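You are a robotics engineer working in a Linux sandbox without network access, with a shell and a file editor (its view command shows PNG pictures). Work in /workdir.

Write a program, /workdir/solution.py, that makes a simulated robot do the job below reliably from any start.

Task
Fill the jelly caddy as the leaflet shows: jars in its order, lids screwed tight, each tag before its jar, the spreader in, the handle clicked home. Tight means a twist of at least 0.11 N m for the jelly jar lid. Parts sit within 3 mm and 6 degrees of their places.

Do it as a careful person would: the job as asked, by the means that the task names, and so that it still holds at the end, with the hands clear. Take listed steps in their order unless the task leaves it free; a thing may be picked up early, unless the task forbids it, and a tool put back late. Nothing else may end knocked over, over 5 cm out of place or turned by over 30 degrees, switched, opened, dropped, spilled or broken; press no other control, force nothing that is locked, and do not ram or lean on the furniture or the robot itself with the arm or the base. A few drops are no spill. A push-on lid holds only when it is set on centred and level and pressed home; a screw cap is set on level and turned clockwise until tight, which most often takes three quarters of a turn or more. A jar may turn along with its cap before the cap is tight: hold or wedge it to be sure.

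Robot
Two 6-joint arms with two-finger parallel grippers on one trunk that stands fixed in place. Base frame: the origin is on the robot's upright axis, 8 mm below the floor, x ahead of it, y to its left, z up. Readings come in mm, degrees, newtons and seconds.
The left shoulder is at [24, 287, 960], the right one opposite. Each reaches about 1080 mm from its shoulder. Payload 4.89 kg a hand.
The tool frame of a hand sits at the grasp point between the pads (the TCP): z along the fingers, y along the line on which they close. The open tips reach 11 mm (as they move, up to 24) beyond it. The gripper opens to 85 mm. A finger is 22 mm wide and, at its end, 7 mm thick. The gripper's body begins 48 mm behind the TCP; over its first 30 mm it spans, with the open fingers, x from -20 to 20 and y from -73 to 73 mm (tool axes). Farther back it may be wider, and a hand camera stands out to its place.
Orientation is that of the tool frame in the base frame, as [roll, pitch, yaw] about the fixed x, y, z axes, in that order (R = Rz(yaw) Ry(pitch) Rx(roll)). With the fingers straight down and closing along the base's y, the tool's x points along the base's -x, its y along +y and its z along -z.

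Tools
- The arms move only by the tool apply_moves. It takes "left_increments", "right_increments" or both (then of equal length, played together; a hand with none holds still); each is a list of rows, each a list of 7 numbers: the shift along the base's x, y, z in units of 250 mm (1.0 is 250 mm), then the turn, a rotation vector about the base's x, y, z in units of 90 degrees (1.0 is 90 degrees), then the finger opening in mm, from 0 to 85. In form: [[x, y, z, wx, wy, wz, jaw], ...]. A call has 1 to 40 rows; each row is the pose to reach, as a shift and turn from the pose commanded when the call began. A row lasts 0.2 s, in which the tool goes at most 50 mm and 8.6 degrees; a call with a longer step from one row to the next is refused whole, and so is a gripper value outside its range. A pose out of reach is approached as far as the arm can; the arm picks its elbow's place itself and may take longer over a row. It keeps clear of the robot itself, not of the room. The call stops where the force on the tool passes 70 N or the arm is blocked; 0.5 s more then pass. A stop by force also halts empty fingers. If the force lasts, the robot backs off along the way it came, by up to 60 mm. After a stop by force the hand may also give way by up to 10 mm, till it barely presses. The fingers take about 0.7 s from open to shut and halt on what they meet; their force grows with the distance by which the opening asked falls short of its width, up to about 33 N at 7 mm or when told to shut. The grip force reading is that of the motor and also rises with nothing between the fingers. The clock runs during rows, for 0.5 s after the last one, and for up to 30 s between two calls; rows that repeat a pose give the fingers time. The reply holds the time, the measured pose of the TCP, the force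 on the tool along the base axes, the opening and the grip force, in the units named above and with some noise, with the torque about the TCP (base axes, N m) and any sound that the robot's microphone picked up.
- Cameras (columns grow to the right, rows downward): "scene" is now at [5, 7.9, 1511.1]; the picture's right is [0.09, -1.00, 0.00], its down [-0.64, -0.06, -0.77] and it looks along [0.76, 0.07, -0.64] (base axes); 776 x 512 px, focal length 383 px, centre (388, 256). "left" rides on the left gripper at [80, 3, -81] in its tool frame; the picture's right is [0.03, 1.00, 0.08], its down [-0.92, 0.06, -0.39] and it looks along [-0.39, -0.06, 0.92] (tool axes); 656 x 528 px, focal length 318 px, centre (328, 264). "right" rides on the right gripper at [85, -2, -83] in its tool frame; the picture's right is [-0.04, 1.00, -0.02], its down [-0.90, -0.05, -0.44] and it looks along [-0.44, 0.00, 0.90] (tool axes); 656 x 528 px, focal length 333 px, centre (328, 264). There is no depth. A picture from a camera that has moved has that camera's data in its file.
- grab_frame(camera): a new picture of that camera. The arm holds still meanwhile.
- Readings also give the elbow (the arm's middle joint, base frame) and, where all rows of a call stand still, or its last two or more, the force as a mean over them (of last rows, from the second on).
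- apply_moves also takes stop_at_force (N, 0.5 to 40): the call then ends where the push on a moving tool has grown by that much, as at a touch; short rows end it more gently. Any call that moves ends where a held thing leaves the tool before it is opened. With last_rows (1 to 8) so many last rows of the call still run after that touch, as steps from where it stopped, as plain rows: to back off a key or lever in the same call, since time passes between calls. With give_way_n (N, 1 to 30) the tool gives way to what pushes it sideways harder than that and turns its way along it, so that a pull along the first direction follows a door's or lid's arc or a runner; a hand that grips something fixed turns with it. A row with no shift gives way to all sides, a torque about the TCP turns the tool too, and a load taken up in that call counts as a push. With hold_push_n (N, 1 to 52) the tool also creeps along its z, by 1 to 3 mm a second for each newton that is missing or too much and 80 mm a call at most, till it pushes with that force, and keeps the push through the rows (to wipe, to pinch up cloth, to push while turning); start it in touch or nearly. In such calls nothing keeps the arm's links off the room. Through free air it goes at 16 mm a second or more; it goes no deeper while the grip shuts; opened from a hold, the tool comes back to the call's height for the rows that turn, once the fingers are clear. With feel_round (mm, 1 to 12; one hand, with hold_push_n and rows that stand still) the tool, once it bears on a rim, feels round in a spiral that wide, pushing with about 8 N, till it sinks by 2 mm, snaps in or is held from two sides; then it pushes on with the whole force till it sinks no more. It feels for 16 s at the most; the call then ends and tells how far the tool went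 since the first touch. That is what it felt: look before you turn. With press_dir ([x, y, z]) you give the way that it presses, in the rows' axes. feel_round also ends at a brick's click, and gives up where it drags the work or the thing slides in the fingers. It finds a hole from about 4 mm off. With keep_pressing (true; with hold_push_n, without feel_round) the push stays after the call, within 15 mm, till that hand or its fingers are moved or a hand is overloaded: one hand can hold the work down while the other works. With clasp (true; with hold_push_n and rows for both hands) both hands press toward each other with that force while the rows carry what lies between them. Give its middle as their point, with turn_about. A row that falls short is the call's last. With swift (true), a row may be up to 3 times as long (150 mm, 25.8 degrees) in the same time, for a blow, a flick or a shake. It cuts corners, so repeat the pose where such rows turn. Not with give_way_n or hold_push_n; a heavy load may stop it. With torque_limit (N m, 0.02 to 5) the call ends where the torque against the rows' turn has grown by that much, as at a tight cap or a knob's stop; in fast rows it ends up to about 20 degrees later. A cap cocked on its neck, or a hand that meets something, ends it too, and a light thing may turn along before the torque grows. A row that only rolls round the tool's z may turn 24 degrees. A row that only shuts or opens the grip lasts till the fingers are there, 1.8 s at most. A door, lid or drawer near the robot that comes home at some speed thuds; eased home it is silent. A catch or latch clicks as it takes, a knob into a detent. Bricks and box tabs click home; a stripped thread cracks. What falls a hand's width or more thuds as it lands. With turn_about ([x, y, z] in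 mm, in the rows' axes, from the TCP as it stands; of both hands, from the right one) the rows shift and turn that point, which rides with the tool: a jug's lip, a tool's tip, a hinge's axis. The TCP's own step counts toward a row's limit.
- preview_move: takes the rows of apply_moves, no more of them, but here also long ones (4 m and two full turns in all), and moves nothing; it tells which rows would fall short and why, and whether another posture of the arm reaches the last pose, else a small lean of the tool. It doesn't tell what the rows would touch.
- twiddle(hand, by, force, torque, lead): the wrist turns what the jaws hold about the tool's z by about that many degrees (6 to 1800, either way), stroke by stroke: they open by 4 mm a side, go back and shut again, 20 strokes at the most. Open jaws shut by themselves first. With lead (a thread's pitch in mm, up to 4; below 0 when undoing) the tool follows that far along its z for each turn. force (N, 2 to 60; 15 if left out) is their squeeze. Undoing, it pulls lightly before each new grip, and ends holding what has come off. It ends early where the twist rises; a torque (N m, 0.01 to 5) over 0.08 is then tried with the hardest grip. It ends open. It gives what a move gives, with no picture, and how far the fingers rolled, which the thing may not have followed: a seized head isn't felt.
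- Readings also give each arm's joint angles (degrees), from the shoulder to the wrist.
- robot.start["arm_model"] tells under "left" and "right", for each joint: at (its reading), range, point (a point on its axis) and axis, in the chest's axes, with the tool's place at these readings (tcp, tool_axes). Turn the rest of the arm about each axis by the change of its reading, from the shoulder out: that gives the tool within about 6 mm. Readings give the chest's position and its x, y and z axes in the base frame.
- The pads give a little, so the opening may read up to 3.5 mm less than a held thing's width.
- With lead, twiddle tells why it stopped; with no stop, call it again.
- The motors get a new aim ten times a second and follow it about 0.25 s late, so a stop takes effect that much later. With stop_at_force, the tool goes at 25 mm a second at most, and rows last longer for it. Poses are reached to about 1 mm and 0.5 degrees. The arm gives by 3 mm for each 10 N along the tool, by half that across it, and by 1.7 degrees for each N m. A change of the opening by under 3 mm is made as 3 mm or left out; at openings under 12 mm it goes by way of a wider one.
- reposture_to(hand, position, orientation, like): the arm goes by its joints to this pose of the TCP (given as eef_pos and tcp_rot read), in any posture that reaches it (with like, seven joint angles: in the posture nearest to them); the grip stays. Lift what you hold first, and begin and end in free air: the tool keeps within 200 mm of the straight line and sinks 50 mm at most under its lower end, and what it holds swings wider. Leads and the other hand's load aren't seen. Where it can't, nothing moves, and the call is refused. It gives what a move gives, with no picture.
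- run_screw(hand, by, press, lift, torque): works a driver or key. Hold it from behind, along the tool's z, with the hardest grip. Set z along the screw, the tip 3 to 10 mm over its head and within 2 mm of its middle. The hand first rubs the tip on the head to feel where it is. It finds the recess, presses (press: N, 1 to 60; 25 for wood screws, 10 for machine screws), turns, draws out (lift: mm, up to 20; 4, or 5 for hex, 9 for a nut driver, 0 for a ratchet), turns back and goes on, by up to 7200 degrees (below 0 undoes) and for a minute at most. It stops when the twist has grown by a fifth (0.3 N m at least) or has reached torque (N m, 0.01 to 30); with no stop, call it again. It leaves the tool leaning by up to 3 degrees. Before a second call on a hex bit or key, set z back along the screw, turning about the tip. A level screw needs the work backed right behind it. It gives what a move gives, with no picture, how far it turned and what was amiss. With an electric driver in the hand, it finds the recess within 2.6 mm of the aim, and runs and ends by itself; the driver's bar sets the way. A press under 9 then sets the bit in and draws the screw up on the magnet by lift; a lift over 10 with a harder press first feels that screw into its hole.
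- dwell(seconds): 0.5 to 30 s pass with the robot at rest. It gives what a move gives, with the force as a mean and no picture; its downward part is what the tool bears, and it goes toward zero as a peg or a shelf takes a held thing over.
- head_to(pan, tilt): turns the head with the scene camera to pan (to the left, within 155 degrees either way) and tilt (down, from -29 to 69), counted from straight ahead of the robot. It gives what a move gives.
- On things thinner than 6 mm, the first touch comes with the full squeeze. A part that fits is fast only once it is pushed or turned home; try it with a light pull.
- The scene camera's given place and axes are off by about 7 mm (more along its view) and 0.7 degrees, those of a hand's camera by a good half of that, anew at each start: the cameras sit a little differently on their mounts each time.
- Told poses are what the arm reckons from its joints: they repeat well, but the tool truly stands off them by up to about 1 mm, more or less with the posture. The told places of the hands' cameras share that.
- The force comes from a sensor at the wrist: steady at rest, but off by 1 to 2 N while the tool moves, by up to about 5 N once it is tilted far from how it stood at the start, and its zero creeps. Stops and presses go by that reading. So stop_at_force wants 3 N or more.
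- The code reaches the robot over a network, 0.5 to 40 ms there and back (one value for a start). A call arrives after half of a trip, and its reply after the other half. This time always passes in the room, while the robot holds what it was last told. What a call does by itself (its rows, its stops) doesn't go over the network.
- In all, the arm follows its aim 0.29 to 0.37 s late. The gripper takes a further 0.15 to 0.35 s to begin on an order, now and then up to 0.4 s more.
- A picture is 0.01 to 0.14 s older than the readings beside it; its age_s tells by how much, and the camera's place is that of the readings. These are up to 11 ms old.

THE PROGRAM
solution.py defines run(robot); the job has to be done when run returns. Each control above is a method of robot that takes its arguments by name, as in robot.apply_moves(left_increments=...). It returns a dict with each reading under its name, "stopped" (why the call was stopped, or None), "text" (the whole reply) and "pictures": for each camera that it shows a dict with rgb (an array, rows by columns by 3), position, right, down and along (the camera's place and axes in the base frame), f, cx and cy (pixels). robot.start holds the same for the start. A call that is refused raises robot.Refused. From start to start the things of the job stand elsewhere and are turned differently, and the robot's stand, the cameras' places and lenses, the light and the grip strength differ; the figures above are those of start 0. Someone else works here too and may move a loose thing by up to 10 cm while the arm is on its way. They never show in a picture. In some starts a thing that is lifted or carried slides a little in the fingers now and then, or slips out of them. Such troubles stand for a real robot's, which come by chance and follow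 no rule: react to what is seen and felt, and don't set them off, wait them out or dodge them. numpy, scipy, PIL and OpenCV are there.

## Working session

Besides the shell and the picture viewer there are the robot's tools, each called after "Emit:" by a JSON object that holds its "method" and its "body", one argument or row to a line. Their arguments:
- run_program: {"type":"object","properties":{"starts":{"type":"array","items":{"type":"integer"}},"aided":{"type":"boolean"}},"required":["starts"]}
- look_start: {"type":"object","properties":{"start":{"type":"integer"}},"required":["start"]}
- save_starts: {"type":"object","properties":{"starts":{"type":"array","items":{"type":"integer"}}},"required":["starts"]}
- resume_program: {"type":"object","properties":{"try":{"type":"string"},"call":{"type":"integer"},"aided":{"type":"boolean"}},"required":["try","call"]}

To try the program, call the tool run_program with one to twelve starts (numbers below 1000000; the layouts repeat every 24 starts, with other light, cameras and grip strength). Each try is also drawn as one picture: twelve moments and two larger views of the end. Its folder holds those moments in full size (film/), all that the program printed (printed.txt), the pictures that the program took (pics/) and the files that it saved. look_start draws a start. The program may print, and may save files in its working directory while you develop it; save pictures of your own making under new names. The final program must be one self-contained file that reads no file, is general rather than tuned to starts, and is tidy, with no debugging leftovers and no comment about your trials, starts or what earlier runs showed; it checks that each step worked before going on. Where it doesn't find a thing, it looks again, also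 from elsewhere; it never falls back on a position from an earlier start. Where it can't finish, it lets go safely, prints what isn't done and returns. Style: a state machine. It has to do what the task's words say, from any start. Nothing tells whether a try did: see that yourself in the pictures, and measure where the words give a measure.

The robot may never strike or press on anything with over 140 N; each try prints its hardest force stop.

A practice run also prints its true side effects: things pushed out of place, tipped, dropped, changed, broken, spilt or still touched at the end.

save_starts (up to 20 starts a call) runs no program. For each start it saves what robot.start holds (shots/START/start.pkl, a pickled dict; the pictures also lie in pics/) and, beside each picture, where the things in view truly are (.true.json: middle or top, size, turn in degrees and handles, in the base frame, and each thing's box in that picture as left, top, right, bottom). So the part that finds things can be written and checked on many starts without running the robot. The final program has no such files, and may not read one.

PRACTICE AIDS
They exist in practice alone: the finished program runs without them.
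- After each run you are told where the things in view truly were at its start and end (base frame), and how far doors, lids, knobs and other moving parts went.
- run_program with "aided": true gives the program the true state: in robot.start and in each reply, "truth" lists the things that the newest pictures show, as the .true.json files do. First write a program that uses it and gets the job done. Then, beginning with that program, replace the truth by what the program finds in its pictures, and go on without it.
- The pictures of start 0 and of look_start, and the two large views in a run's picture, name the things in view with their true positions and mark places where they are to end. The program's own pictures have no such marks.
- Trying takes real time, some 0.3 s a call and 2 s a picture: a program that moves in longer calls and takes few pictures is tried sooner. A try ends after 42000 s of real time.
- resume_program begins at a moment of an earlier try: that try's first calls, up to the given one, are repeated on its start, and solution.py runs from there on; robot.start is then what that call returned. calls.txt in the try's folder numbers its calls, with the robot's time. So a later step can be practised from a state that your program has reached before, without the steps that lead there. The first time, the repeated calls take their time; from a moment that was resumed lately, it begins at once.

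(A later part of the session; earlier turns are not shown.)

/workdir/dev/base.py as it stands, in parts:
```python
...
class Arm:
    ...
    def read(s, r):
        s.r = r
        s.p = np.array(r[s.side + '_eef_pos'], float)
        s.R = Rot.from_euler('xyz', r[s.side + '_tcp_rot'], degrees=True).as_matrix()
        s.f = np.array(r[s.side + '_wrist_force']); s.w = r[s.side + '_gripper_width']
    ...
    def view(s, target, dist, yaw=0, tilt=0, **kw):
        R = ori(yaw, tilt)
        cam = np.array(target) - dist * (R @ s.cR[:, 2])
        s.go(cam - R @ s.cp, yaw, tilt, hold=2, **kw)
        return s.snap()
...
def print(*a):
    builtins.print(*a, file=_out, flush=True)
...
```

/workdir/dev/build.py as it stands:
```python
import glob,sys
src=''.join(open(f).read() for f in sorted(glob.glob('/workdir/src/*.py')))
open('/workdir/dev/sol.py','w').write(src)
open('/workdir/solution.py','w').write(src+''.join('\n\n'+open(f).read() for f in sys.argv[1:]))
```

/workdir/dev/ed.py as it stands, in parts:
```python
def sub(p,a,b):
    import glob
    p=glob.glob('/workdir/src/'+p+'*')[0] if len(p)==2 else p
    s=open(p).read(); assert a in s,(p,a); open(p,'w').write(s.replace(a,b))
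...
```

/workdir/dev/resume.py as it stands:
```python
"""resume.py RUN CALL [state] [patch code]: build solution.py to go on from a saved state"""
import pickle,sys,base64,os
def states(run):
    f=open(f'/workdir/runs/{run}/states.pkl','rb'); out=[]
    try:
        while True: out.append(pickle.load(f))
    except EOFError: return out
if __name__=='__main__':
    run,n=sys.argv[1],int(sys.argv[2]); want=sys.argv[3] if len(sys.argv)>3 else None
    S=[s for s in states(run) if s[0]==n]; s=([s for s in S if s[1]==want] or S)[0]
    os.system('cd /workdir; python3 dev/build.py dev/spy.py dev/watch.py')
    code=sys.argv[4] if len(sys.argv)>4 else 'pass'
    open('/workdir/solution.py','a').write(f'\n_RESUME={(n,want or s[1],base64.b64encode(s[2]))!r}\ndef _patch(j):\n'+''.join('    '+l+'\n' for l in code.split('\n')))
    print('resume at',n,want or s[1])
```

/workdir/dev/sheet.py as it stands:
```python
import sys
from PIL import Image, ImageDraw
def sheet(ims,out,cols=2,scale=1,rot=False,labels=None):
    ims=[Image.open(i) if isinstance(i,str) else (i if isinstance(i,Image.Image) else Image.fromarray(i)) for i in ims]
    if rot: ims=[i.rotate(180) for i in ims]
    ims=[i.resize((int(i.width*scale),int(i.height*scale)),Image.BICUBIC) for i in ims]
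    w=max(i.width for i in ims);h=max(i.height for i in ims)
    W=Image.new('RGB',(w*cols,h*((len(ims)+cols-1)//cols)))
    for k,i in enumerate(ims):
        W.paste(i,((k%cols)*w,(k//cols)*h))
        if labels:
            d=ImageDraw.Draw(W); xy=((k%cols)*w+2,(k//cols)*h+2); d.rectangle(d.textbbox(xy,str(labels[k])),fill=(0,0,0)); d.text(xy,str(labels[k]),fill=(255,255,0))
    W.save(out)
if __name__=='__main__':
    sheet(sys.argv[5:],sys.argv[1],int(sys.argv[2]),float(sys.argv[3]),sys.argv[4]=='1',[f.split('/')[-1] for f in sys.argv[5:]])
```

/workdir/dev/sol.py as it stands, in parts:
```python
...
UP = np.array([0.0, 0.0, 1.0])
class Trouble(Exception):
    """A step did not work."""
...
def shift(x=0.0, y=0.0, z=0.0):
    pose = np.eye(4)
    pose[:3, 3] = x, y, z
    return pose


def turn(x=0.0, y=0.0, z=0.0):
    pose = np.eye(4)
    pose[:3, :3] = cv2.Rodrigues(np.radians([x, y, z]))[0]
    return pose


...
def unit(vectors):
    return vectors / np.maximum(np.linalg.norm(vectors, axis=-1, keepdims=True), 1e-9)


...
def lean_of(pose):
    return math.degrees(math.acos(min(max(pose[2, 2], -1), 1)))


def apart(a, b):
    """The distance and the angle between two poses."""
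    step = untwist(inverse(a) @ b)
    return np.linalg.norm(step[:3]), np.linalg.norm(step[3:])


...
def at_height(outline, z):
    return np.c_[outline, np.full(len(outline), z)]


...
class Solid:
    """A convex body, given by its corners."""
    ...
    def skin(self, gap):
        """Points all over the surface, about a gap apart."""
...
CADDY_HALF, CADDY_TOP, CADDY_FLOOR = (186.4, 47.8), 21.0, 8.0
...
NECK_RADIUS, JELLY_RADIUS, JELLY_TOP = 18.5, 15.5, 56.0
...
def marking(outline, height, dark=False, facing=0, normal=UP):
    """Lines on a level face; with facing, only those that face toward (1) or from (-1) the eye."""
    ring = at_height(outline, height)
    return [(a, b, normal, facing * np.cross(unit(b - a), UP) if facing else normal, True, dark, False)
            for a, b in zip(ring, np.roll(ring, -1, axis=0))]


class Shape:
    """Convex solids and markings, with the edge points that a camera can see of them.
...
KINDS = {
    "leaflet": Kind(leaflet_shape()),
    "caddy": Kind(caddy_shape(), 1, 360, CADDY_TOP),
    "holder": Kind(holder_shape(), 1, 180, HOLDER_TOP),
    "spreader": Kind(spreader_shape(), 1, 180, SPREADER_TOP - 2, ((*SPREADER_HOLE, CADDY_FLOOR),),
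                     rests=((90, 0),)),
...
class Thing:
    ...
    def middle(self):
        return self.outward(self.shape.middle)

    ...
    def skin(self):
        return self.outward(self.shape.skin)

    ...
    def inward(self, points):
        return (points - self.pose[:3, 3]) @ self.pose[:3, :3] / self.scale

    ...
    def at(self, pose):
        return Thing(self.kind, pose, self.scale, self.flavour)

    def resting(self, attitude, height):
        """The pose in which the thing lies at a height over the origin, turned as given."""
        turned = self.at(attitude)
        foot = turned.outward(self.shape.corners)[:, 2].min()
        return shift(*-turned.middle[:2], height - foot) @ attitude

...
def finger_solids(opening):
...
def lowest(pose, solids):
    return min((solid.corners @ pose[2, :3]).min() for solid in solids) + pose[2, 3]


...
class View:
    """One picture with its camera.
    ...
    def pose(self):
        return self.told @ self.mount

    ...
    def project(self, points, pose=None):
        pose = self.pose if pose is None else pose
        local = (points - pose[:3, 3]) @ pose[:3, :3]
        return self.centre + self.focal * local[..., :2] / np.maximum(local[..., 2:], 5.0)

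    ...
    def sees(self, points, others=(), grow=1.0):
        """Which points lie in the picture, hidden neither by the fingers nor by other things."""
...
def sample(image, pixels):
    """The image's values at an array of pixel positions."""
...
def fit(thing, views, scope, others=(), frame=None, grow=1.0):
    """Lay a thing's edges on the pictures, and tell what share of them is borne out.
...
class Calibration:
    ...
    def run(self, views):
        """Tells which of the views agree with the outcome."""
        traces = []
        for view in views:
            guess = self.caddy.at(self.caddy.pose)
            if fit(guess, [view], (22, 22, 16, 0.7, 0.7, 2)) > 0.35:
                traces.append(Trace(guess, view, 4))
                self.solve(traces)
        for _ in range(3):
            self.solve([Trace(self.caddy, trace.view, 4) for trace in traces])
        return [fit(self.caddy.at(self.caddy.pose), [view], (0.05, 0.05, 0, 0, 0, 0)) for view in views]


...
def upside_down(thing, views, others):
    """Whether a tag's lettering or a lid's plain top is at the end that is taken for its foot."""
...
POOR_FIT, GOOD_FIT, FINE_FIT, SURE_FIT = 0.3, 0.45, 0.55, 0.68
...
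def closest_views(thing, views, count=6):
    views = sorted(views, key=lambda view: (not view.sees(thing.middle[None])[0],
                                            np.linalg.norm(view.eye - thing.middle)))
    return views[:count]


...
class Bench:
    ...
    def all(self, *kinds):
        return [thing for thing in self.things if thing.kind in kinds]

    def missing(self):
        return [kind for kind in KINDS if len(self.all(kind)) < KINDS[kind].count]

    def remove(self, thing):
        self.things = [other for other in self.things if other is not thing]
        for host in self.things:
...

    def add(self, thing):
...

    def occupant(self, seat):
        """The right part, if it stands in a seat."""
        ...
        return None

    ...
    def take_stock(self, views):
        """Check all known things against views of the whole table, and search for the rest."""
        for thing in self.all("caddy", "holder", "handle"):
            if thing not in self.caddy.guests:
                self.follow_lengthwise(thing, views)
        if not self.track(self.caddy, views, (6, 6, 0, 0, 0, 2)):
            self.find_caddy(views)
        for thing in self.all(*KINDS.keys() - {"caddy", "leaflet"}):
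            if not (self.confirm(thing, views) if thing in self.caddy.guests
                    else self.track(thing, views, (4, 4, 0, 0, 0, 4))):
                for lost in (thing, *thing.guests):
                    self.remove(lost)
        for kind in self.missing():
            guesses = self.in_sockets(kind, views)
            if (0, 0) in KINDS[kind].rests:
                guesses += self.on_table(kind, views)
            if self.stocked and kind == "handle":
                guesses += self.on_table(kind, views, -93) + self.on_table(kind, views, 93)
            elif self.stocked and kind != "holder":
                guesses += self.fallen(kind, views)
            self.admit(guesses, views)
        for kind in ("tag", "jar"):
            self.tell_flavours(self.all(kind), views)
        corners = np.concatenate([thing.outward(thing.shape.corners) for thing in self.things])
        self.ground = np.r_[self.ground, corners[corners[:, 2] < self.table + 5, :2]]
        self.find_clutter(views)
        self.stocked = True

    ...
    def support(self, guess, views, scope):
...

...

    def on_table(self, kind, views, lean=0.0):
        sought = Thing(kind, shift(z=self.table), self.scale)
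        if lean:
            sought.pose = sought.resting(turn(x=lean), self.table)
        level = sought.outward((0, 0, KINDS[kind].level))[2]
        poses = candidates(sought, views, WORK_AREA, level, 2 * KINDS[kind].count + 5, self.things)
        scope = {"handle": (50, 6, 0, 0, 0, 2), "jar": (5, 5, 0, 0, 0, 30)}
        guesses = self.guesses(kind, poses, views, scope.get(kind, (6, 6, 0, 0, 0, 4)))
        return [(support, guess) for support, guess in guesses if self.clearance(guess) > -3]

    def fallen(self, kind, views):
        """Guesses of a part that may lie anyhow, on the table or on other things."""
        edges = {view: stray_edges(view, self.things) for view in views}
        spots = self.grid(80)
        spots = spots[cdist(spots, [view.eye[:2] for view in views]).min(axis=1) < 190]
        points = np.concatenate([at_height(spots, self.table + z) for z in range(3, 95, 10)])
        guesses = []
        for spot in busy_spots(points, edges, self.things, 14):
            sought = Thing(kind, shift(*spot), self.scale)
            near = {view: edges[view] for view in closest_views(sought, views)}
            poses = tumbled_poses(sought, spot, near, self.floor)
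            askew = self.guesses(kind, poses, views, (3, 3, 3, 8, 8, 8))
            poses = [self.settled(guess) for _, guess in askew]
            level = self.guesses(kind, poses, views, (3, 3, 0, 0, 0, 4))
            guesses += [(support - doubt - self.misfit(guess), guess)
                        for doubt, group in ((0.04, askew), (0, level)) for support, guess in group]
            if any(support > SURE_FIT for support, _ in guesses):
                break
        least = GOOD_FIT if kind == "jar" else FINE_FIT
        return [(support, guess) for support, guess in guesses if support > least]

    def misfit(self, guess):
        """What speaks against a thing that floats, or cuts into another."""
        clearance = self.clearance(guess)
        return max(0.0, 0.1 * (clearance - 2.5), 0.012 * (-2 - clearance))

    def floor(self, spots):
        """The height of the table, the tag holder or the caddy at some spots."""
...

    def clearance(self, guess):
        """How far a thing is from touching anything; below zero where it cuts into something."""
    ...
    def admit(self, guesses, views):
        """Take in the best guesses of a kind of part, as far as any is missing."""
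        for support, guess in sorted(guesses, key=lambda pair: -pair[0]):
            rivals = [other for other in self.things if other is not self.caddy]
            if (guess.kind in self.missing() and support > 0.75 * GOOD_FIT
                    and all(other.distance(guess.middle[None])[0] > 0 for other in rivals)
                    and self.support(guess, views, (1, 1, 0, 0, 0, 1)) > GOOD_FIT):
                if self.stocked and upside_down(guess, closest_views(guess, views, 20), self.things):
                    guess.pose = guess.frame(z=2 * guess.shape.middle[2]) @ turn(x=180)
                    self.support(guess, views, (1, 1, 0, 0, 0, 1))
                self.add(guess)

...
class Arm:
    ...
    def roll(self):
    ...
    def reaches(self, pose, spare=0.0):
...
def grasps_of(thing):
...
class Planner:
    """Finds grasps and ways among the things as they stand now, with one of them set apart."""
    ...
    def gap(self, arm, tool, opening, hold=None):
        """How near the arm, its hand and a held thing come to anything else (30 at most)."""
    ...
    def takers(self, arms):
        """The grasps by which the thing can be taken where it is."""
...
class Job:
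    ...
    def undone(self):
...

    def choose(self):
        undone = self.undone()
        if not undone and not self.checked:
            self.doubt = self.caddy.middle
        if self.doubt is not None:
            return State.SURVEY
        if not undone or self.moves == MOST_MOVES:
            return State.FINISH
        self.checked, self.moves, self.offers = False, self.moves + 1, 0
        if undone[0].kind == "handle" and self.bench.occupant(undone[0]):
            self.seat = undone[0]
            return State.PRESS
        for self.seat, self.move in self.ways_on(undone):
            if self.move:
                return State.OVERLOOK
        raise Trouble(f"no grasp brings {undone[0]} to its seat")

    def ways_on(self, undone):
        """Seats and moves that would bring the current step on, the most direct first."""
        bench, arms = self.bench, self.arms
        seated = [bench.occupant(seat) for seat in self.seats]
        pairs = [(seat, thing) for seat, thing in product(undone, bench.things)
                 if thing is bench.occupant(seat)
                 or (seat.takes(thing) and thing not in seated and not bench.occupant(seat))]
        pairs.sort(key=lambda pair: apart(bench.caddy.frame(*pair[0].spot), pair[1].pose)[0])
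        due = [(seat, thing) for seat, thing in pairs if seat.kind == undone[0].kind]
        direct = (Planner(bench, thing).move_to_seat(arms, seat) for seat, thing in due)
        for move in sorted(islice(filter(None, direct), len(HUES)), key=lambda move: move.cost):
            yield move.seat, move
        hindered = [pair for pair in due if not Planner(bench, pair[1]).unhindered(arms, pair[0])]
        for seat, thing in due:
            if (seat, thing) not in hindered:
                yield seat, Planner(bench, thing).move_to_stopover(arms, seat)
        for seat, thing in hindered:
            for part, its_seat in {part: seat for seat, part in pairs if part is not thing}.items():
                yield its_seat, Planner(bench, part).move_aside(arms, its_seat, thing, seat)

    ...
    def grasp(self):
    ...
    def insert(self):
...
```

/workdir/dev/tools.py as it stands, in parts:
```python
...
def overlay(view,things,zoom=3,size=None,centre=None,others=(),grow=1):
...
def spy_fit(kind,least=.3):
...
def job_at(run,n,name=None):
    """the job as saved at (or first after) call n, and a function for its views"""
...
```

View /workdir/v/a.png

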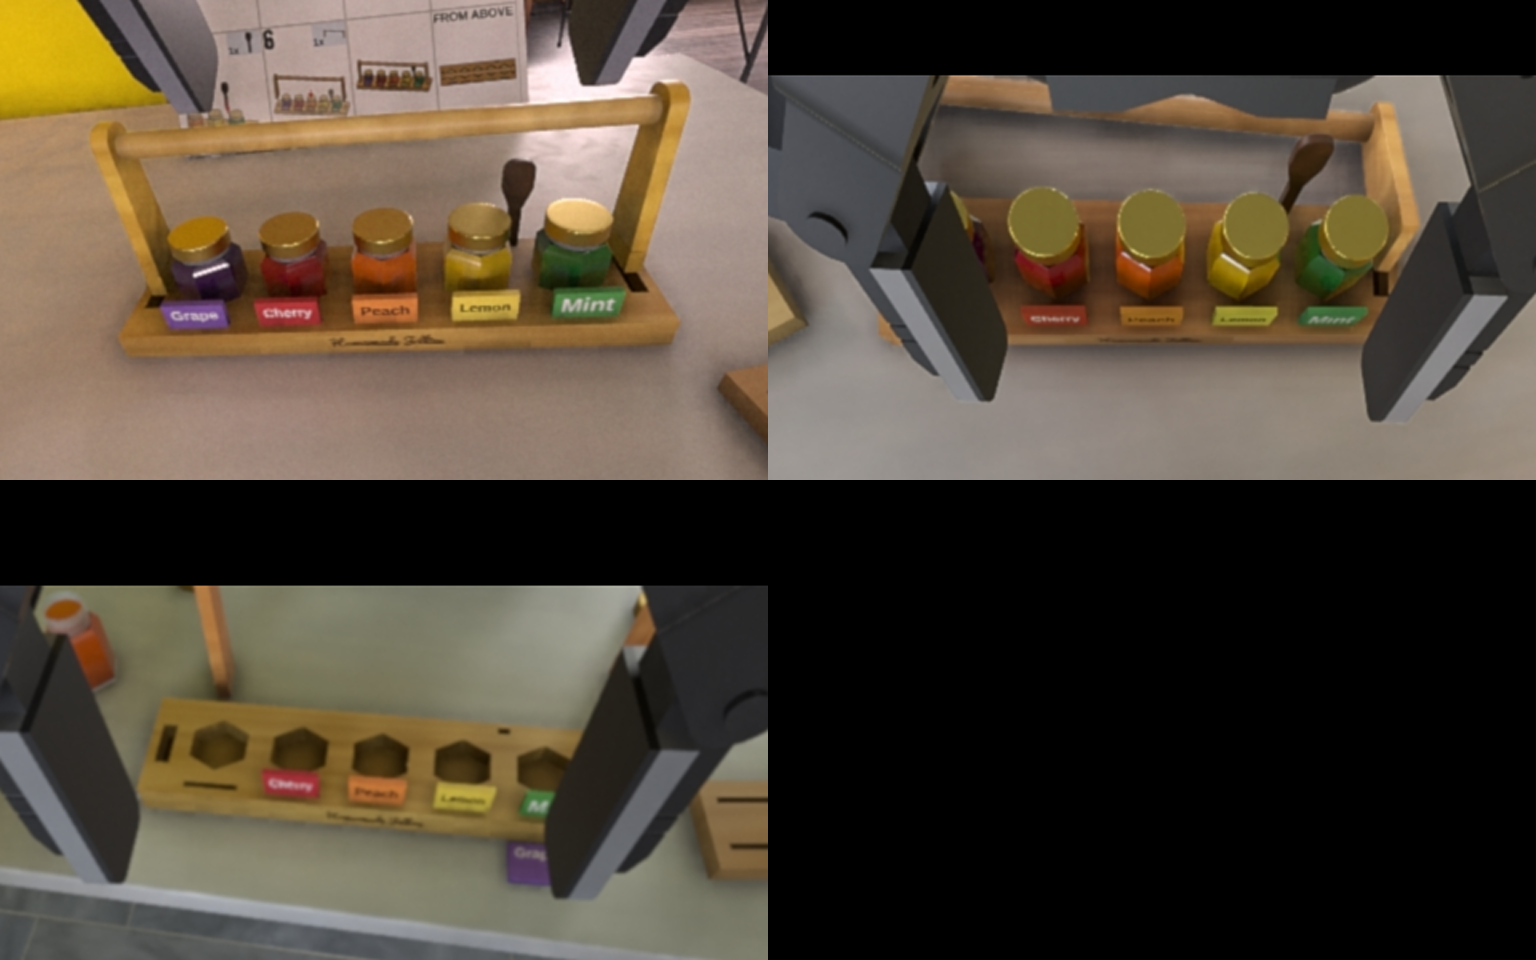

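```bash
cd /workdir/dev && export OMP_NUM_THREADS=1 && cat > x.py <<'E'
from tools import *
J,views=job_at('019_start99',286,'choose'); J.doubt=None; B=J.bench
t=[t for t in B.all('tag') if t.flavour=='grape'][0]; print(t.pose, B.table, B.caddy.inward(t.middle))
P=Planner(B,t); G=grasps_of(t); print(len(G)); T=list(P.takers(J.arms)); print(len(T))
for g in G[:40]:
    tool=t.pose@g.pose
    print(round(g.width),round(g.cost,1),round(lean_of(tool)),g.final,[ (a.reaches(tool,2), round(P.gap(a,tool,g.opening),1)) for a in J.arms], round(lowest(tool,finger_solids(round(g.opening)))-B.table,2))
E
python3 x.py
```

```text
[[   0.05   -0.05    1.    648.19]
 [   1.      0.02   -0.05 -263.05]
 [  -0.01    1.      0.05  720.13]
 [   0.      0.      0.      1.  ]] 720.1445549257636 [126.26 -71.54   0.92]
528
21
41 0.0 177 False [(np.False_, np.float64(-22.5)), (np.True_, np.float64(-22.5))] -4.51
41 0.0 177 False [(np.False_, np.float64(-19.6)), (np.True_, np.float64(-19.6))] -3.92
41 0.0 177 False [(np.False_, np.float64(-17.8)), (np.True_, np.float64(-17.8))] -3.55
41 0.0 177 False [(np.True_, np.float64(-22.5)), (np.True_, np.float64(-22.5))] -4.51
41 0.0 177 False [(np.True_, np.float64(-19.6)), (np.True_, np.float64(-19.6))] -3.92
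41 0.0 177 False [(np.True_, np.float64(-17.8)), (np.True_, np.float64(-17.8))] -3.55
34 0.0 177 False [(np.True_, np.float64(-24.9)), (np.True_, np.float64(-24.9))] -4.99
34 0.0 177 False [(np.True_, np.float64(-25.7)), (np.True_, np.float64(-25.7))] -5.14
34 0.0 177 False [(np.True_, np.float64(-26.5)), (np.True_, np.float64(-26.5))] -5.3
34 0.0 177 False [(np.True_, np.float64(-24.9)), (np.True_, np.float64(-24.9))] -4.99
34 0.0 177 False [(np.True_, np.float64(-25.7)), (np.True_, np.float64(-25.7))] -5.14
34 0.0 177 False [(np.True_, np.float64(-26.5)), (np.True_, np.float64(-26.5))] -5.3
41 0.1 168 False [(np.True_, np.float64(-30.5)), (np.False_, np.float64(-30.5))] -6.1
41 0.1 168 False [(np.True_, np.float64(-27.6)), (np.False_, np.float64(-27.6))] -5.52
41 0.1 168 False [(np.True_, np.float64(-25.7)), (np.False_, np.float64(-25.7))] -5.14
41 0.1 168 False [(np.False_, np.float64(-30.5)), (np.False_, np.float64(-30.5))] -6.1
41 0.1 168 False [(np.False_, np.float64(-27.6)), (np.False_, np.float64(-27.6))] -5.52
41 0.1 168 False [(np.False_, np.float64(-25.7)), (np.False_, np.float64(-25.7))] -5.14
34 0.2 165 False [(np.True_, np.float64(-37.0)), (np.False_, np.float64(-37.0))] -7.41
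34 0.2 165 False [(np.True_, np.float64(-37.8)), (np.False_, np.float64(-37.8))] -7.57
34 0.2 165 False [(np.True_, np.float64(-38.6)), (np.False_, np.float64(-38.6))] -7.72
34 0.2 165 False [(np.True_, np.float64(-37.0)), (np.False_, np.float64(-37.0))] -7.41
34 0.2 165 False [(np.True_, np.float64(-37.8)), (np.False_, np.float64(-37.8))] -7.57
34 0.2 165 False [(np.True_, np.float64(-38.6)), (np.False_, np.float64(-38.6))] -7.72
34 0.2 164 False [(np.True_, np.float64(-38.3)), (np.True_, np.float64(-38.3))] -7.66
34 0.2 164 False [(np.True_, np.float64(-39.1)), (np.True_, np.float64(-39.1))] -7.82
34 0.2 164 False [(np.True_, np.float64(-39.9)), (np.True_, np.float64(-39.9))] -7.98
34 0.2 164 False [(np.True_, np.float64(-38.3)), (np.True_, np.float64(-38.3))] -7.66
34 0.2 164 False [(np.True_, np.float64(-39.1)), (np.True_, np.float64(-39.1))] -7.82
34 0.2 164 False [(np.True_, np.float64(-39.9)), (np.True_, np.float64(-39.9))] -7.98
41 0.3 162 False [(np.False_, np.float64(-35.7)), (np.True_, np.float64(-35.7))] -7.14
41 0.3 162 False [(np.False_, np.float64(-32.8)), (np.True_, np.float64(-32.8))] -6.56
41 0.3 162 False [(np.False_, np.float64(-30.9)), (np.True_, np.float64(-30.9))] -6.19
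41 0.3 162 False [(np.True_, np.float64(-35.7)), (np.True_, np.float64(-35.7))] -7.14
41 0.3 162 False [(np.True_, np.float64(-32.8)), (np.True_, np.float64(-32.8))] -6.56
41 0.3 162 False [(np.True_, np.float64(-30.9)), (np.True_, np.float64(-30.9))] -6.19
41 0.6 153 False [(np.False_, np.float64(-42.4)), (np.False_, np.float64(-42.4))] -8.47
41 0.6 153 False [(np.False_, np.float64(-39.4)), (np.False_, np.float64(-39.4))] -7.89
41 0.6 153 False [(np.False_, np.float64(-37.6)), (np.False_, np.float64(-37.6))] -7.52
41 0.6 153 False [(np.True_, np.float64(-42.4)), (np.False_, np.float64(-42.4))] -8.47
```

```bash
cd /workdir && export OMP_NUM_THREADS=1 && cat dev/ed.py dev/t22.py && cat > /tmp/e.py <<'E'
import sys; sys.path.insert(0,'dev'); from ed import *
sub('45','''                guesses += self.on_table(kind, views, -93) + self.on_table(kind, views, 93)
''','''                guesses += self.leaning(kind, views)
''')
sub('45','''    def on_table(self, kind, views, lean=0.0):
        sought = Thing(kind, shift(z=self.table), self.scale)
        if lean:
            sought.pose = sought.resting(turn(x=lean), self.table)
''','''    def on_table(self, kind, views, lean=0.0, rise=0.0):
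        sought = Thing(kind, shift(z=self.table + rise), self.scale)
        if lean:
            sought.pose = sought.resting(turn(x=lean), self.table + rise)
''')
sub('45','''        guesses = self.guesses(kind, poses, views, scope.get(kind, (6, 6, 0, 0, 0, 4)))
        return [(support, guess) for support, guess in guesses if self.clearance(guess) > -3]
''','''        return self.guesses(kind, poses, views, scope.get(kind, (6, 6, 0, 0, 0, 4)))

    def leaning(self, kind, views):
        """Guesses of a long part that may lean anyhow, with its feet on the table or the caddy."""
        guesses = []
        for lean, rise in product((0, 93, -93, 70, -70, 46, -46, 23, -23), (0, CADDY_TOP)):
            rough = sorted(self.on_table(kind, views, lean, rise), key=lambda pair: -pair[0])[:2]
            askew = rough
            for scope in ((20, 8, 12, 12, 4, 2), (6, 3, 3, 4, 1, 1)):
                askew = self.guesses(kind, [guess.pose for _, guess in askew], views, scope)
            guesses += self.weighed(rough, askew)
        return [(support, guess) for support, guess in guesses if support > GOOD_FIT]
''')
sub('45','''                guesses += self.on_table(kind, views)
''','''                guesses += [(support, guess) for support, guess in self.on_table(kind, views)
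                            if self.clearance(guess) > -3]
''')
sub('45','''            guesses += [(support - doubt - self.misfit(guess), guess)
                        for doubt, group in ((0.04, askew), (0, level)) for support, guess in group]
''','''            askew = [pair for pair, pose in zip(askew, poses) if max(apart(pair[1].pose, pose)) > 6]
            guesses += self.weighed(level, askew)
''')
sub('45','''    def misfit(self, guess):
''','''    def weighed(self, level, askew):
        """Guesses with their support lessened by what speaks against them."""
        return [(support - doubt - self.misfit(guess), guess)
                for doubt, group in ((0, level), (0.04, askew)) for support, guess in group]

    def misfit(self, guess):
''')
E
python3 /tmp/e.py && python3 dev/build.py && for r in runs/01[5-9]*; do b=$(basename $r); grep -A30 "XX DROP the handle" $r/out.txt | grep -m1 "SURVEY" | sed "s/^/$b/"; done
```

```text
def sub(p,a,b):
    import glob
    p=glob.glob('/workdir/src/'+p+'*')[0] if len(p)==2 else p
    s=open(p).read(); assert a in s,(p,a); open(p,'w').write(s.replace(a,b))
def between(p,a,b,new):
    import glob
    p=glob.glob('/workdir/src/'+p+'*')[0] if len(p)==2 else p
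    s=open(p).read(); i=s.index(a); j=s.index(b,i+1) if b else len(s); open(p,'w').write(s[:i]+new+s[j:])
"""replay whole surveys, compare with truth"""
from tools import *
import time
for a in sys.argv[1:]:
    run,n=a.split(':'); S=states(run); n=[s[0] for s in S if s[1]=='survey'][-1] if n=='e' else int(n)
    J,views=job_at(run,n,'survey'); end=[s[0] for s in S if s[0]>J.n][0]; V=views(J.n,end,['survey']); B=J.bench; B.stocked=len(B.ground)>0
    old={t:t.pose for t in B.things}; t0=time.time(); B.take_stock(V)
    print(a,J.n,'missing',B.missing(),[f'{t} moved {apart(old[t],t.pose)[0]:.1f}' for t in B.things if t in old and apart(old[t],t.pose)[0]>1.5 and t not in B.caddy.guests],[f'NEW {t} {t.middle.round()} l{lean_of(t.pose):.0f}' for t in B.things if t not in old],'undone',len(J.undone()),f'{time.time()-t0:.0f}s')
015_start72  SURVEY @817 t=2074
015_start79  SURVEY @823 t=2135
019_start100  SURVEY @1158 t=3110
019_start101  SURVEY @489 t=1343
019_start78  SURVEY @739 t=2036
019_start81  SURVEY @810 t=2151
019_start82  SURVEY @895 t=2363
019_start83  SURVEY @605 t=1635
019_start96  SURVEY @885 t=2327
```

```bash
cd /workdir/dev && export OMP_NUM_THREADS=1 && (python3 t22.py 019_start96:885 019_start100:1158 015_start72:817 015_start79:823 019_start101:489 019_start99:190 > /tmp/a.txt 2>&1 &  python3 t22.py 019_start78:739 019_start81:810 019_start82:895 019_start83:605 019_start99:131 019_start96:e 019_start100:e > /tmp/b.txt 2>&1; wait; cat /tmp/a.txt /tmp/b.txt)
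```

```text
Still running in the background as job /tmp/bash_jobs.1000/93500ee02f7c (pid 7920).
```

```bash
sleep 200; cat /tmp/a.txt /tmp/b.txt; ps aux | grep t22 | head
```

```text
019_start96:885 885 missing [] [] ['NEW the handle [836.   2. 818.] l0'] undone 1 114s
019_start100:1158 1158 missing [] [] ['NEW the handle [706.  -1. 763.] l107'] undone 1 105s
015_start72:817 817 missing [] [] ['NEW the handle [977.  14. 750.] l93'] undone 1 107s
015_start79:823 823 missing [] [] ['NEW the handle [ 898. -113.  787.] l0'] undone 1 105s
019_start101:489 489 missing [] [] ['NEW the handle [713.  50. 796.] l0'] undone 3 96s
019_start99:190 286 missing [] [] [] undone 13 11s
019_start78:739 739 missing [] [] ['NEW the handle [ 756. -249.  784.] l0'] undone 3 104s
019_start81:810 810 missing [] [] ['NEW the handle [ 725. -212.  785.] l0'] undone 1 107s
019_start82:895 895 missing [] [] ['NEW the handle [ 851. -138.  783.] l0'] undone 1 106s
019_start83:605 605 missing [] [] ['NEW the handle [930. -60. 788.] l0'] undone 3 100s
019_start99:131 131 missing ['tag'] ['the caddy moved 1.6'] [] undone 15 25s
019_start96:e 1057 missing [] [] ['NEW the handle [836.   1. 818.] l0'] undone 1 107s
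019_start100:e 1330 missing [] [] ['NEW the handle [706.  -1. 763.] l107'] undone 1 108s
agent     8053  0.0  0.0   4320  2700 ?        S    06:26   0:00 grep t22
```

```bash
cd /workdir && export OMP_NUM_THREADS=1 && cat > /tmp/e.py <<'E'
import sys; sys.path.insert(0,'dev'); from ed import *
sub('45','''            guesses += self.weighed(rough, askew)
''','''            guesses += self.weighed(rough, askew)
            if any(support > SURE_FIT for support, _ in guesses):
                break
''')
E
python3 /tmp/e.py && python3 dev/build.py && cd dev && cat > x.py <<'E'
from tools import *
import time
ims=[]
for run,n in (('019_start96',885),('019_start100',1158)):
    S=states(run); J,views=job_at(run,n,'survey'); end=[s[0] for s in S if s[0]>J.n][0]; V=views(J.n,end,['survey']); B=J.bench
    t0=time.time(); B.take_stock(V); h=B.all('handle')[0]; print(h.middle,lean_of(h.pose),B.clearance(h),B.support(h.at(h.pose),V,(1,1,0,0,0,1)),time.time()-t0)
    ims+=[overlay(v,[h],1.5,(440,300),h.middle,B.things) for v in closest_views(h,V,12)[2::5]]
    J.doubt=None
    for _ in range(3):
        if not J.undone() or B.occupant(J.undone()[0]): break
        t0=time.time()
        try: J.choose()
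        except Trouble as e: print(e); break
        m=J.move; print(m.thing,m.arm.side,round(m.cost),round(m.grasp.width),180-lean_of(m.thing.pose@m.grasp.pose),180-lean_of(m.goal@m.grasp.pose),m.goal[:3,3],lean_of(m.goal),time.time()-t0); m.thing.pose=m.goal; B.add(m.thing)
sheet(ims,'/workdir/v/a.png',2)
E
cat > x2.py <<'E'
from tools import *
run='019_start99'
S=states(run); print([(s[0],s[1]) for s in S if s[1]=='survey'])
for n in (131,189):
    J,views=job_at(run,n,'survey'); end=[s[0] for s in S if s[0]>J.n][0]; V=views(J.n,end,['survey']); B=J.bench
    w=B.weighed
    def ww(l,a):
        for nm,g in (('level',l),('askew',a)):
            for s,t in g:
                if s>.4: print('  ',nm,t.middle,round(lean_of(t.pose)),round(s,2),round(B.misfit(t),2))
        return w(l,a)
    B.weighed=ww; B.take_stock(V); print(J.n,B.missing())
E
python3 x.py > /tmp/a.txt 2>&1 & python3 /workdir/dev/x2.py > /tmp/b.txt 2>&1; wait; cat /tmp/a.txt /tmp/b.txt
```

```text
[835.8    1.74 817.53] 0.04729643520941622 -0.3909256788143729 0.0 19.564908742904663
the handle right 2 17 9.953710566198538 9.999836173779187 [819.78   3.73 741.26] 0.00017276843345650648 2.718308925628662
[705.71  -0.91 763.5 ] 106.86146121907788 -0.0006030000001686631 0.0 34.553199768066406
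the handle right 8 18 31.879173004517014 74.99997003080439 [778.47  -9.15 737.86] 0.0001526178603404528 0.885854959487915
[(35, 'survey'), (131, 'survey'), (189, 'survey'), (286, 'survey'), (320, 'survey')]
   level [ 664.84 -263.26  722.55] 90 0.68 0.0
   level [ 664.84 -263.26  722.55] 90 0.68 0.0
   level [ 664.84 -263.26  722.55] 90 0.68 0.0
   level [ 664.84 -263.26  722.55] 90 0.68 0.0
131 ['tag']
   level [ 664.8  -263.09  722.55] 90 0.69 0.0
   level [ 664.8  -263.09  722.55] 90 0.69 0.23
   level [ 664.8  -263.09  722.55] 90 0.68 0.0
   level [ 664.8  -263.09  722.55] 90 0.69 0.0
189 []
```

View /workdir/v/a.png

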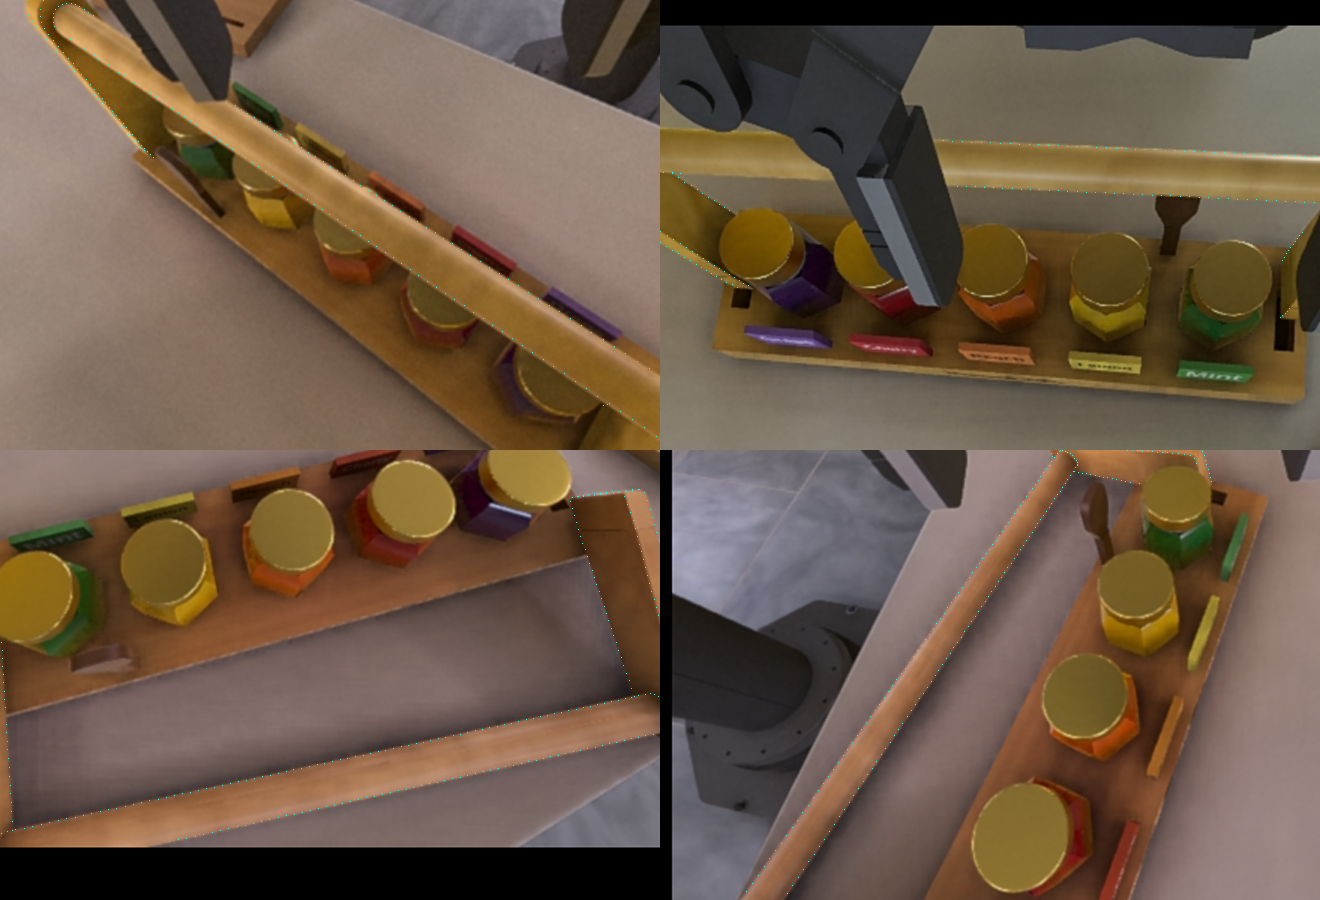

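```bash
cd /workdir/dev && export OMP_NUM_THREADS=1 && cat > x2.py <<'E'
from tools import *
run='019_start99'
S=states(run); spy_fit('tag',.3)
for n in (131,):
    J,views=job_at(run,n,'survey'); end=[s[0] for s in S if s[0]>J.n][0]; V=views(J.n,end,['survey']); B=J.bench
    print([(str(t),t.middle) for t in B.all('tag')])
    B.take_stock(V); print(J.n,B.missing()); print([(str(t),t.middle) for t in B.all('tag')])
E
python3 x2.py | cut -c1-400 | uniq | tail -40
```

```text
[('the peach tag', array([ 683.89, -538.21,  742.85])), ('the mint tag', array([ 678.81, -425.8 ,  742.85])), ('the lemon tag', array([ 701.57, -206.09,  745.36])), ('the cherry tag', array([709.71, -78.83, 745.01])), ('the grape tag', array([ 657.99, -268.83,  736.97]))]
   tag [ 684. -538.  743.] 1 0.64
   tag [ 679. -426.  743.] 1 0.64
   tag [ 702. -204.  744.] 0 0.7
   tag [709. -77. 744.] 0 0.69
   tag [ 720. -423.  743.] 1 0.3
   tag [702. -81. 737.] 0 0.44
   tag [706. -23. 737.] 0 0.33
   tag [ 692. -255.  737.] 0 0.34
   tag [ 697. -149.  737.] 0 0.38
   tag [ 694. -204.  737.] 0 0.42
   tag [ 777. -225.  737.] 0 0.37
   tag [713. 833. 737.] 0 0.72
   tag [560. 736. 737.] 0 0.46
   tag [708. 806. 737.] 0 0.5
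   tag [ 665. -264.  721.] 93 0.74
   tag [ 665. -263.  723.] 90 0.68
   tag [713. 833. 737.] 0 0.62
    tint [713. 833. 737.] 205.0 0.16
131 ['tag']
[('the peach tag', array([ 683.93, -538.15,  742.85])), ('the mint tag', array([ 678.84, -426.05,  742.85])), ('the lemon tag', array([ 701.08, -204.59,  745.36])), ('the cherry tag', array([709.17, -77.33, 745.01]))]
```

```bash
cd /workdir && export OMP_NUM_THREADS=1 && cat > /tmp/e.py <<'E'
import sys; sys.path.insert(0,'dev'); from ed import *
sub('45','''        for support, guess in sorted(guesses, key=lambda pair: -pair[0]):
            rivals''','''        def remoteness(guess):
            return max(min(np.hypot(*(view.eye - guess.middle)[:2]) for view in views), 150) / 1000

        for support, guess in sorted(guesses, key=lambda pair: remoteness(pair[1]) - pair[0]):
            rivals''')
sub('70','''        raise Trouble(f"no grasp brings {undone[0]} to its seat")
''','''        seated = [self.bench.occupant(seat) for seat in self.seats]
        for thing in filter(undone[0].takes, self.bench.things):
            if thing not in seated:
                self.doubt = thing.middle
                self.bench.remove(thing)
        raise Trouble(f"no grasp brings {undone[0]} to its seat")
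''')
E
python3 /tmp/e.py && python3 dev/build.py && awk 'length>100{print FILENAME": "FNR": "$0}' src/*.py; cat dev/resume.py; cat dev/watch.py; cd dev; python3 t22.py 019_start99:131
```

```text
src/20_parts.py: 27:     return [(a, b, normal, facing * np.cross(unit(b - a), UP) if facing else normal, True, dark, False)
src/20_parts.py: 97:     return Shape([Solid(np.r_[at_height(wall, 3), at_height(wall, 41), at_height(0.75 * wall, 47)])],
src/35_calibration.py: 48:         return [fit(self.caddy.at(self.caddy.pose), [view], (0.05, 0.05, 0, 0, 0, 0)) for view in views]
src/40_search.py: 83:         levels.append(np.where(view.sees(points, known, 5), sample(amount, view.project(points)), -1))
src/45_bench.py: 247:         return shift(*guess.middle[:2]) @ guess.resting(attitude, self.floor(guess.skin[:, :2]).max())
src/45_bench.py: 259:                 if self.stocked and upside_down(guess, closest_views(guess, views, 20), self.things):
src/50_arm.py: 166:         return View(self.robot.grab_frame(camera=self.side)["pictures"][self.side], self.mount, hands)
src/60_planner.py: 90:                 clear = lowest(grasp.pose, finger_solids(round(width))) > KINDS[thing.kind].depth + 2
"""resume.py RUN CALL [state] [patch code]: build solution.py to go on from a saved state"""
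import pickle,sys,base64,os
def states(run):
    f=open(f'/workdir/runs/{run}/states.pkl','rb'); out=[]
    try:
        while True: out.append(pickle.load(f))
    except EOFError: return out
if __name__=='__main__':
    run,n=sys.argv[1],int(sys.argv[2]); want=sys.argv[3] if len(sys.argv)>3 else None
    S=[s for s in states(run) if s[0]==n]; s=([s for s in S if s[1]==want] or S)[0]
    os.system('cd /workdir; python3 dev/build.py dev/spy.py dev/watch.py')
    code=sys.argv[4] if len(sys.argv)>4 else 'pass'
    open('/workdir/solution.py','a').write(f'\n_RESUME={(n,want or s[1],base64.b64encode(s[2]))!r}\ndef _patch(j):\n'+''.join('    '+l+'\n' for l in code.split('\n')))
    print('resume at',n,want or s[1])
import traceback as _tb
_J = []
def _fit(thing, views, scope, *a, _f=fit, **k):
    before = thing.pose; r = _f(thing, views, scope, *a, **k)
    tag = _J[0].robot.tag
    if tag not in ('survey', 'find_caddy', 'calibrate') and (tuple(scope) != (4, 4, 2, 0, 0, 1) or r < .45):
        log(f'      fit {thing} n={len(views)} {r:.2f}', untwist(inverse(before) @ thing.pose))
        if thing.kind not in ('caddy', 'leaflet') or r < .5:
            ims = []
            for v in views[:3]:
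                im = cv2.resize(np.clip(v.rgb, 0, 255).astype(np.uint8), None, fx=2, fy=2, interpolation=cv2.INTER_CUBIC)
                others = [*_J[0].bench.things, thing]
                for t, c in ((_J[0].caddy, (255, 255, 255)), (thing, (0, 255, 255))):
                    for q in np.round(Trace(t, v, 2, others).pixels * 2).astype(int): im[q[1]:q[1] + 2, q[0]:q[0] + 2] = c
                if thing.shape.radius < 80:
                    c = v.project(thing.middle) * 2; im = cv2.getRectSubPix(im, (480, 400), (float(c[0]), float(c[1])))
                ims.append(im[::-1, ::-1, ::-1])
            h = min(i.shape[0] for i in ims)
            cv2.imwrite(f'f{_J[0].robot.n:04d}_{tag}_{thing.kind}.jpg', np.hstack([i[:h] for i in ims]))
    return r
fit = _fit
def _note(self, reply, _f=Arm.note):
    _f(self, reply)
    if _J:
        extra = [l for l in reply['text'].split('\n') if not l.startswith(('left_', 'right_', 'time', 'chest', 'head', 'truth')) and 'joints allow' not in l]
        log(f'    {_J[0].robot.n} {self.side[0]}', self.pose[:3, 3].round(1), f'r{self.posture(self.pose)[1]:.0f} w{self.opening}', 'F', self.force, 'T', self.torque.round(2), ' '.join(extra).replace('; the commanded pose is now the measured one', '')[:200])
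Arm.note = _note
def _wrap(name):
    f = getattr(Job, name)
    def g(self):
        m0 = self.move; self.robot.tag = name; t0 = _tm.process_time()
        log(f'  {name.upper()} @{self.robot.n} t={self.robot.last["time"]:.0f}')
        _dump(self, name)
        try: r = f(self)
        except Exception as e:
            log('!! TROUBLE', name, self.robot.n, repr(e))
            if not isinstance(e, Trouble): log(_tb.format_exc())
            if name in ('survey', 'choose'): self.troubles += _IMPATIENCE
            raise
        if name == 'survey':
            for t in self.bench.things: log('      ', t, t.pose[:3, 3].round(1), round(yaw_of(t.pose)), round(lean_of(t.pose)))
        if name == 'choose' and r == State.OVERLOOK:
            m = self.move; log(f'== {self.robot.n} {m.thing} {m.thing.middle.round()} {m.arm.side} tilt {180 - lean_of(m.grasp.pose):.0f} w{m.grasp.width:.0f} cost {m.cost:.1f} ->', m.seat or 'stopover', m.goal[:3, 3].round(), f'{_tm.process_time() - t0:.0f}s')
        if name == 'let_go': log('   => in', m0.thing, 'offers', self.offers, 'turned', round(self.seat.turned))
        return r
    setattr(Job, name, g)
_IMPATIENCE = 6
import sys as _sys, types as _ty, zlib as _zl, base64 as _b64
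_m = _sys.modules['sol'] = _ty.ModuleType('sol')
for _c in (Thing, Bench, Seat, Move, Grasp, Arm, Job, State):
    _c.__module__ = 'sol'; setattr(_m, _c.__name__, _c)
Spy.__reduce__ = lambda s: (int, ())
_sf = open('states.pkl', 'wb')
def _dump(j, name):
    for a in j.arms: a.reply = {k: v for k, v in a.reply.items() if k != 'pictures'}
    _pk.dump((j.robot.n, name, _zl.compress(_pk.dumps(j))), _sf); _sf.flush()
for _s in State: _wrap(_s.name.lower())
_RESUME = None
def run(robot):
    spy = Spy(robot); state = State.FIND_CADDY
    if _RESUME:
        spy.n, name, blob = _RESUME; j = _pk.loads(_zl.decompress(_b64.b64decode(blob))); state = State[name.upper()]
        j.robot = spy; spy.last = j.arms[0].reply
        for a in j.arms: a.robot = spy
        _patch(j)
    else: j = Job(spy)
    _J.append(j); j.run(state); log('END', j.robot.n, 'troubles', j.troubles, f'cpu {_tm.process_time():.0f}')
019_start99:131 131 missing [] ['the caddy moved 1.6'] ['NEW the grape tag [ 665. -263.  723.] l90'] undone 15 22s
```

```bash
cd /workdir && export OMP_NUM_THREADS=1 && cat > /tmp/e.py <<'E'
import sys; sys.path.insert(0,'dev'); from ed import *
sub('20','''    ring = at_height(outline, height)
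    return [(a, b, normal, facing * np.cross(unit(b - a), UP) if facing else normal, True, dark, False)
            for a, b in zip(ring, np.roll(ring, -1, axis=0))]
''','''    ring, lines = at_height(outline, height), []
    for a, b in zip(ring, np.roll(ring, -1, axis=0)):
        wall = facing * np.cross(unit(b - a), UP) if facing else normal
        lines.append((a, b, normal, wall, True, dark, False))
    return lines
''')
sub('20','''    return Shape([Solid(np.r_[at_height(wall, 3), at_height(wall, 41), at_height(0.75 * wall, 47)])],
''','''    body = Solid(np.r_[at_height(wall, 3), at_height(wall, 41), at_height(0.75 * wall, 47)])
    return Shape([body],
''')
sub('35','''        return [fit(self.caddy.at(self.caddy.pose), [view], (0.05, 0.05, 0, 0, 0, 0)) for view in views]
''','''        in_place = (0.05, 0.05, 0, 0, 0, 0)
        return [fit(self.caddy.at(self.caddy.pose), [view], in_place) for view in views]
''')
sub('35','Tells which of the views agree with the outcome.','Tells how well each of the views agrees with the outcome.')
sub('40','''        levels.append(np.where(view.sees(points, known, 5), sample(amount, view.project(points)), -1))
''','''        amount = sample(amount, view.project(points))
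        levels.append(np.where(view.sees(points, known, 5), amount, -1))
''')
sub('45','''        return shift(*guess.middle[:2]) @ guess.resting(attitude, self.floor(guess.skin[:, :2]).max())
''','''        height = self.floor(guess.skin[:, :2]).max()
        return shift(*guess.middle[:2]) @ guess.resting(attitude, height)
''')
sub('45','''                if self.stocked and upside_down(guess, closest_views(guess, views, 20), self.things):
''','''                near = closest_views(guess, views, 20)
                if self.stocked and upside_down(guess, near, self.things):
''')
sub('50','''        return View(self.robot.grab_frame(camera=self.side)["pictures"][self.side], self.mount, hands)
''','''        picture = self.robot.grab_frame(camera=self.side)["pictures"][self.side]
        return View(picture, self.mount, hands)
''')
sub('60','''                clear = lowest(grasp.pose, finger_solids(round(width))) > KINDS[thing.kind].depth + 2
                grasp.final = clear and thing.kind != "lid" and width != 2 * NECK_RADIUS
''','''                room = lowest(grasp.pose, finger_solids(round(width))) - KINDS[thing.kind].depth
                grasp.final = room > 2 and thing.kind != "lid" and width != 2 * NECK_RADIUS
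''')
sub('70','''        seated = [self.bench.occupant(seat) for seat in self.seats]
        for thing in filter(undone[0].takes, self.bench.things):
            if thing not in seated:
                self.doubt = thing.middle
                self.bench.remove(thing)
''','''        for thing in filter(undone[0].takes, self.unseated()):
            self.doubt = thing.middle
            self.bench.remove(thing)
''')
sub('70','''    def choose(self):
''','''    def unseated(self):
        seated = [self.bench.occupant(seat) for seat in self.seats]
        return [thing for thing in self.bench.things if thing not in seated]

    def choose(self):
''')
sub('70','''        bench, arms = self.bench, self.arms
        seated = [bench.occupant(seat) for seat in self.seats]
''','''        bench, arms, unseated = self.bench, self.arms, self.unseated()
''')
sub('70','thing not in seated and not bench.occupant(seat))]','thing in unseated and not bench.occupant(seat))]')
E
python3 /tmp/e.py && python3 dev/build.py && awk 'length>100{print FILENAME": "FNR": "$0}' src/*.py; python3 - <<'E'
import ast,re,collections
s=open('/workdir/solution.py').read(); t=ast.parse(s)
names=[]
for n in ast.walk(t):
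    if isinstance(n,(ast.FunctionDef,ast.ClassDef)): names.append(n.name)
    if isinstance(n,(ast.Import,ast.ImportFrom)): names+=[a.asname or a.name for a in n.names]
for n in t.body:
    if isinstance(n,ast.Assign):
        names+=[x.id for tg in n.targets for x in ast.walk(tg) if isinstance(x,ast.Name)]
print([n for n in names if len(re.findall(r'\b'+n+r'\b',s))<2])
E
python3 dev/resume.py 019_start100 1158 survey
```

```text
['calibrate', 'read_leaflet', 'choose', 'overlook', 'approach', 'set_down', 'align', 'insert', 'let_go', 'screw', 'tighten', 'press', 'recover', 'finish']
resume at 1158 survey
```

Emit:
{"method": "resume_program", "body": {
  "try": "019_start100",
  "call": 1158,
  "aided": true
}}

```text
start 100: the program ran to its end; ended at 3654 s after 221 calls; force stops 0; side effects: none; picture: runs/020_start100/film.png
truly, at the start (base frame, mm): jelly caddy middle [777.0, -9.0, 741.0], turned 82.0 degrees; grape jelly jar middle [688.0, 356.0, 761.0], turned -167.0 degrees; grape tag middle [770.0, -431.0, 753.0], turned 110.0 degrees; cherry jelly jar middle [780.0, 261.0, 761.0], turned -77.0 degrees; cherry tag middle [749.0, -375.0, 753.0], turned -70.0 degrees; peach jelly jar middle [832.0, 352.0, 761.0], turned 74.0 degrees; peach tag middle [728.0, -319.0, 753.0], turned 110.0 degrees; lemon jelly jar middle [666.0, 168.0, 761.0], turned 37.0 degrees; lemon tag middle [791.0, -359.0, 753.0], turned -70.0 degrees; mint jelly jar middle [658.0, -48.0, 761.0], turned 49.0 degrees; mint tag middle [770.0, -304.0, 753.0], turned 110.0 degrees; wooden spreader middle [812.0, -415.0, 781.0], turned 110.0 degrees; jelly jar lid middle [662.0, -240.0, 736.0], turned 30.0 degrees; jelly jar lid middle [878.0, -367.0, 736.0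], turned -110.0 degrees; jelly jar lid middle [980.0, -251.0, 736.0], turned 126.0 degrees; jelly jar lid middle [955.0, 267.0, 736.0], turned -56.0 degrees
truly, at the end (base frame, mm): jelly caddy middle [778.0, -9.0, 741.0], turned 82.0 degrees; grape jelly jar middle [756.0, -142.0, 769.0], turned -161.0 degrees; grape tag middle [798.0, -148.0, 755.0], turned 82.0 degrees; cherry jelly jar middle [766.0, -75.0, 769.0], turned -100.0 degrees; peach jelly jar middle [775.0, -8.0, 769.0], turned 19.0 degrees; lemon jelly jar middle [785.0, 58.0, 769.0], turned -41.0 degrees; mint jelly jar middle [795.0, 125.0, 769.0], turned 19.0 degrees; wooden spreader middle [751.0, 97.0, 783.0], turned -97.0 degrees; jelly jar lid middle [756.0, -142.0, 798.0], turned 69.0 degrees; jelly jar lid middle [766.0, -75.0, 798.0], turned -2.0 degrees; jelly jar lid middle [775.0, -8.0, 798.0], turned 105.0 degrees; jelly jar lid middle [795.0, 125.0, 798.0], turned -58.0 degrees; jelly jar lid middle [785.0, 58.0, 798.0], turned 132.0 degrees; caddy handle middle [778.0, -9.0, 805.0], turned -98.0 degrees; address label middle [782.0, 659.0, 805.0], turned -88.0 degrees; brown mailer right front ear middle [640.0, 891.0, 731.0], turned to -0.0 degrees (shut 90.0, open 0.0)
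truly, parts that move: brown mailer right front ear turns from 90 (shut) to 0 (open) degrees: -0 at the start, -0 to -0 on the way, -0 at the end
ALIGN: the caddy is no longer where it was
The caddy is filled.
```

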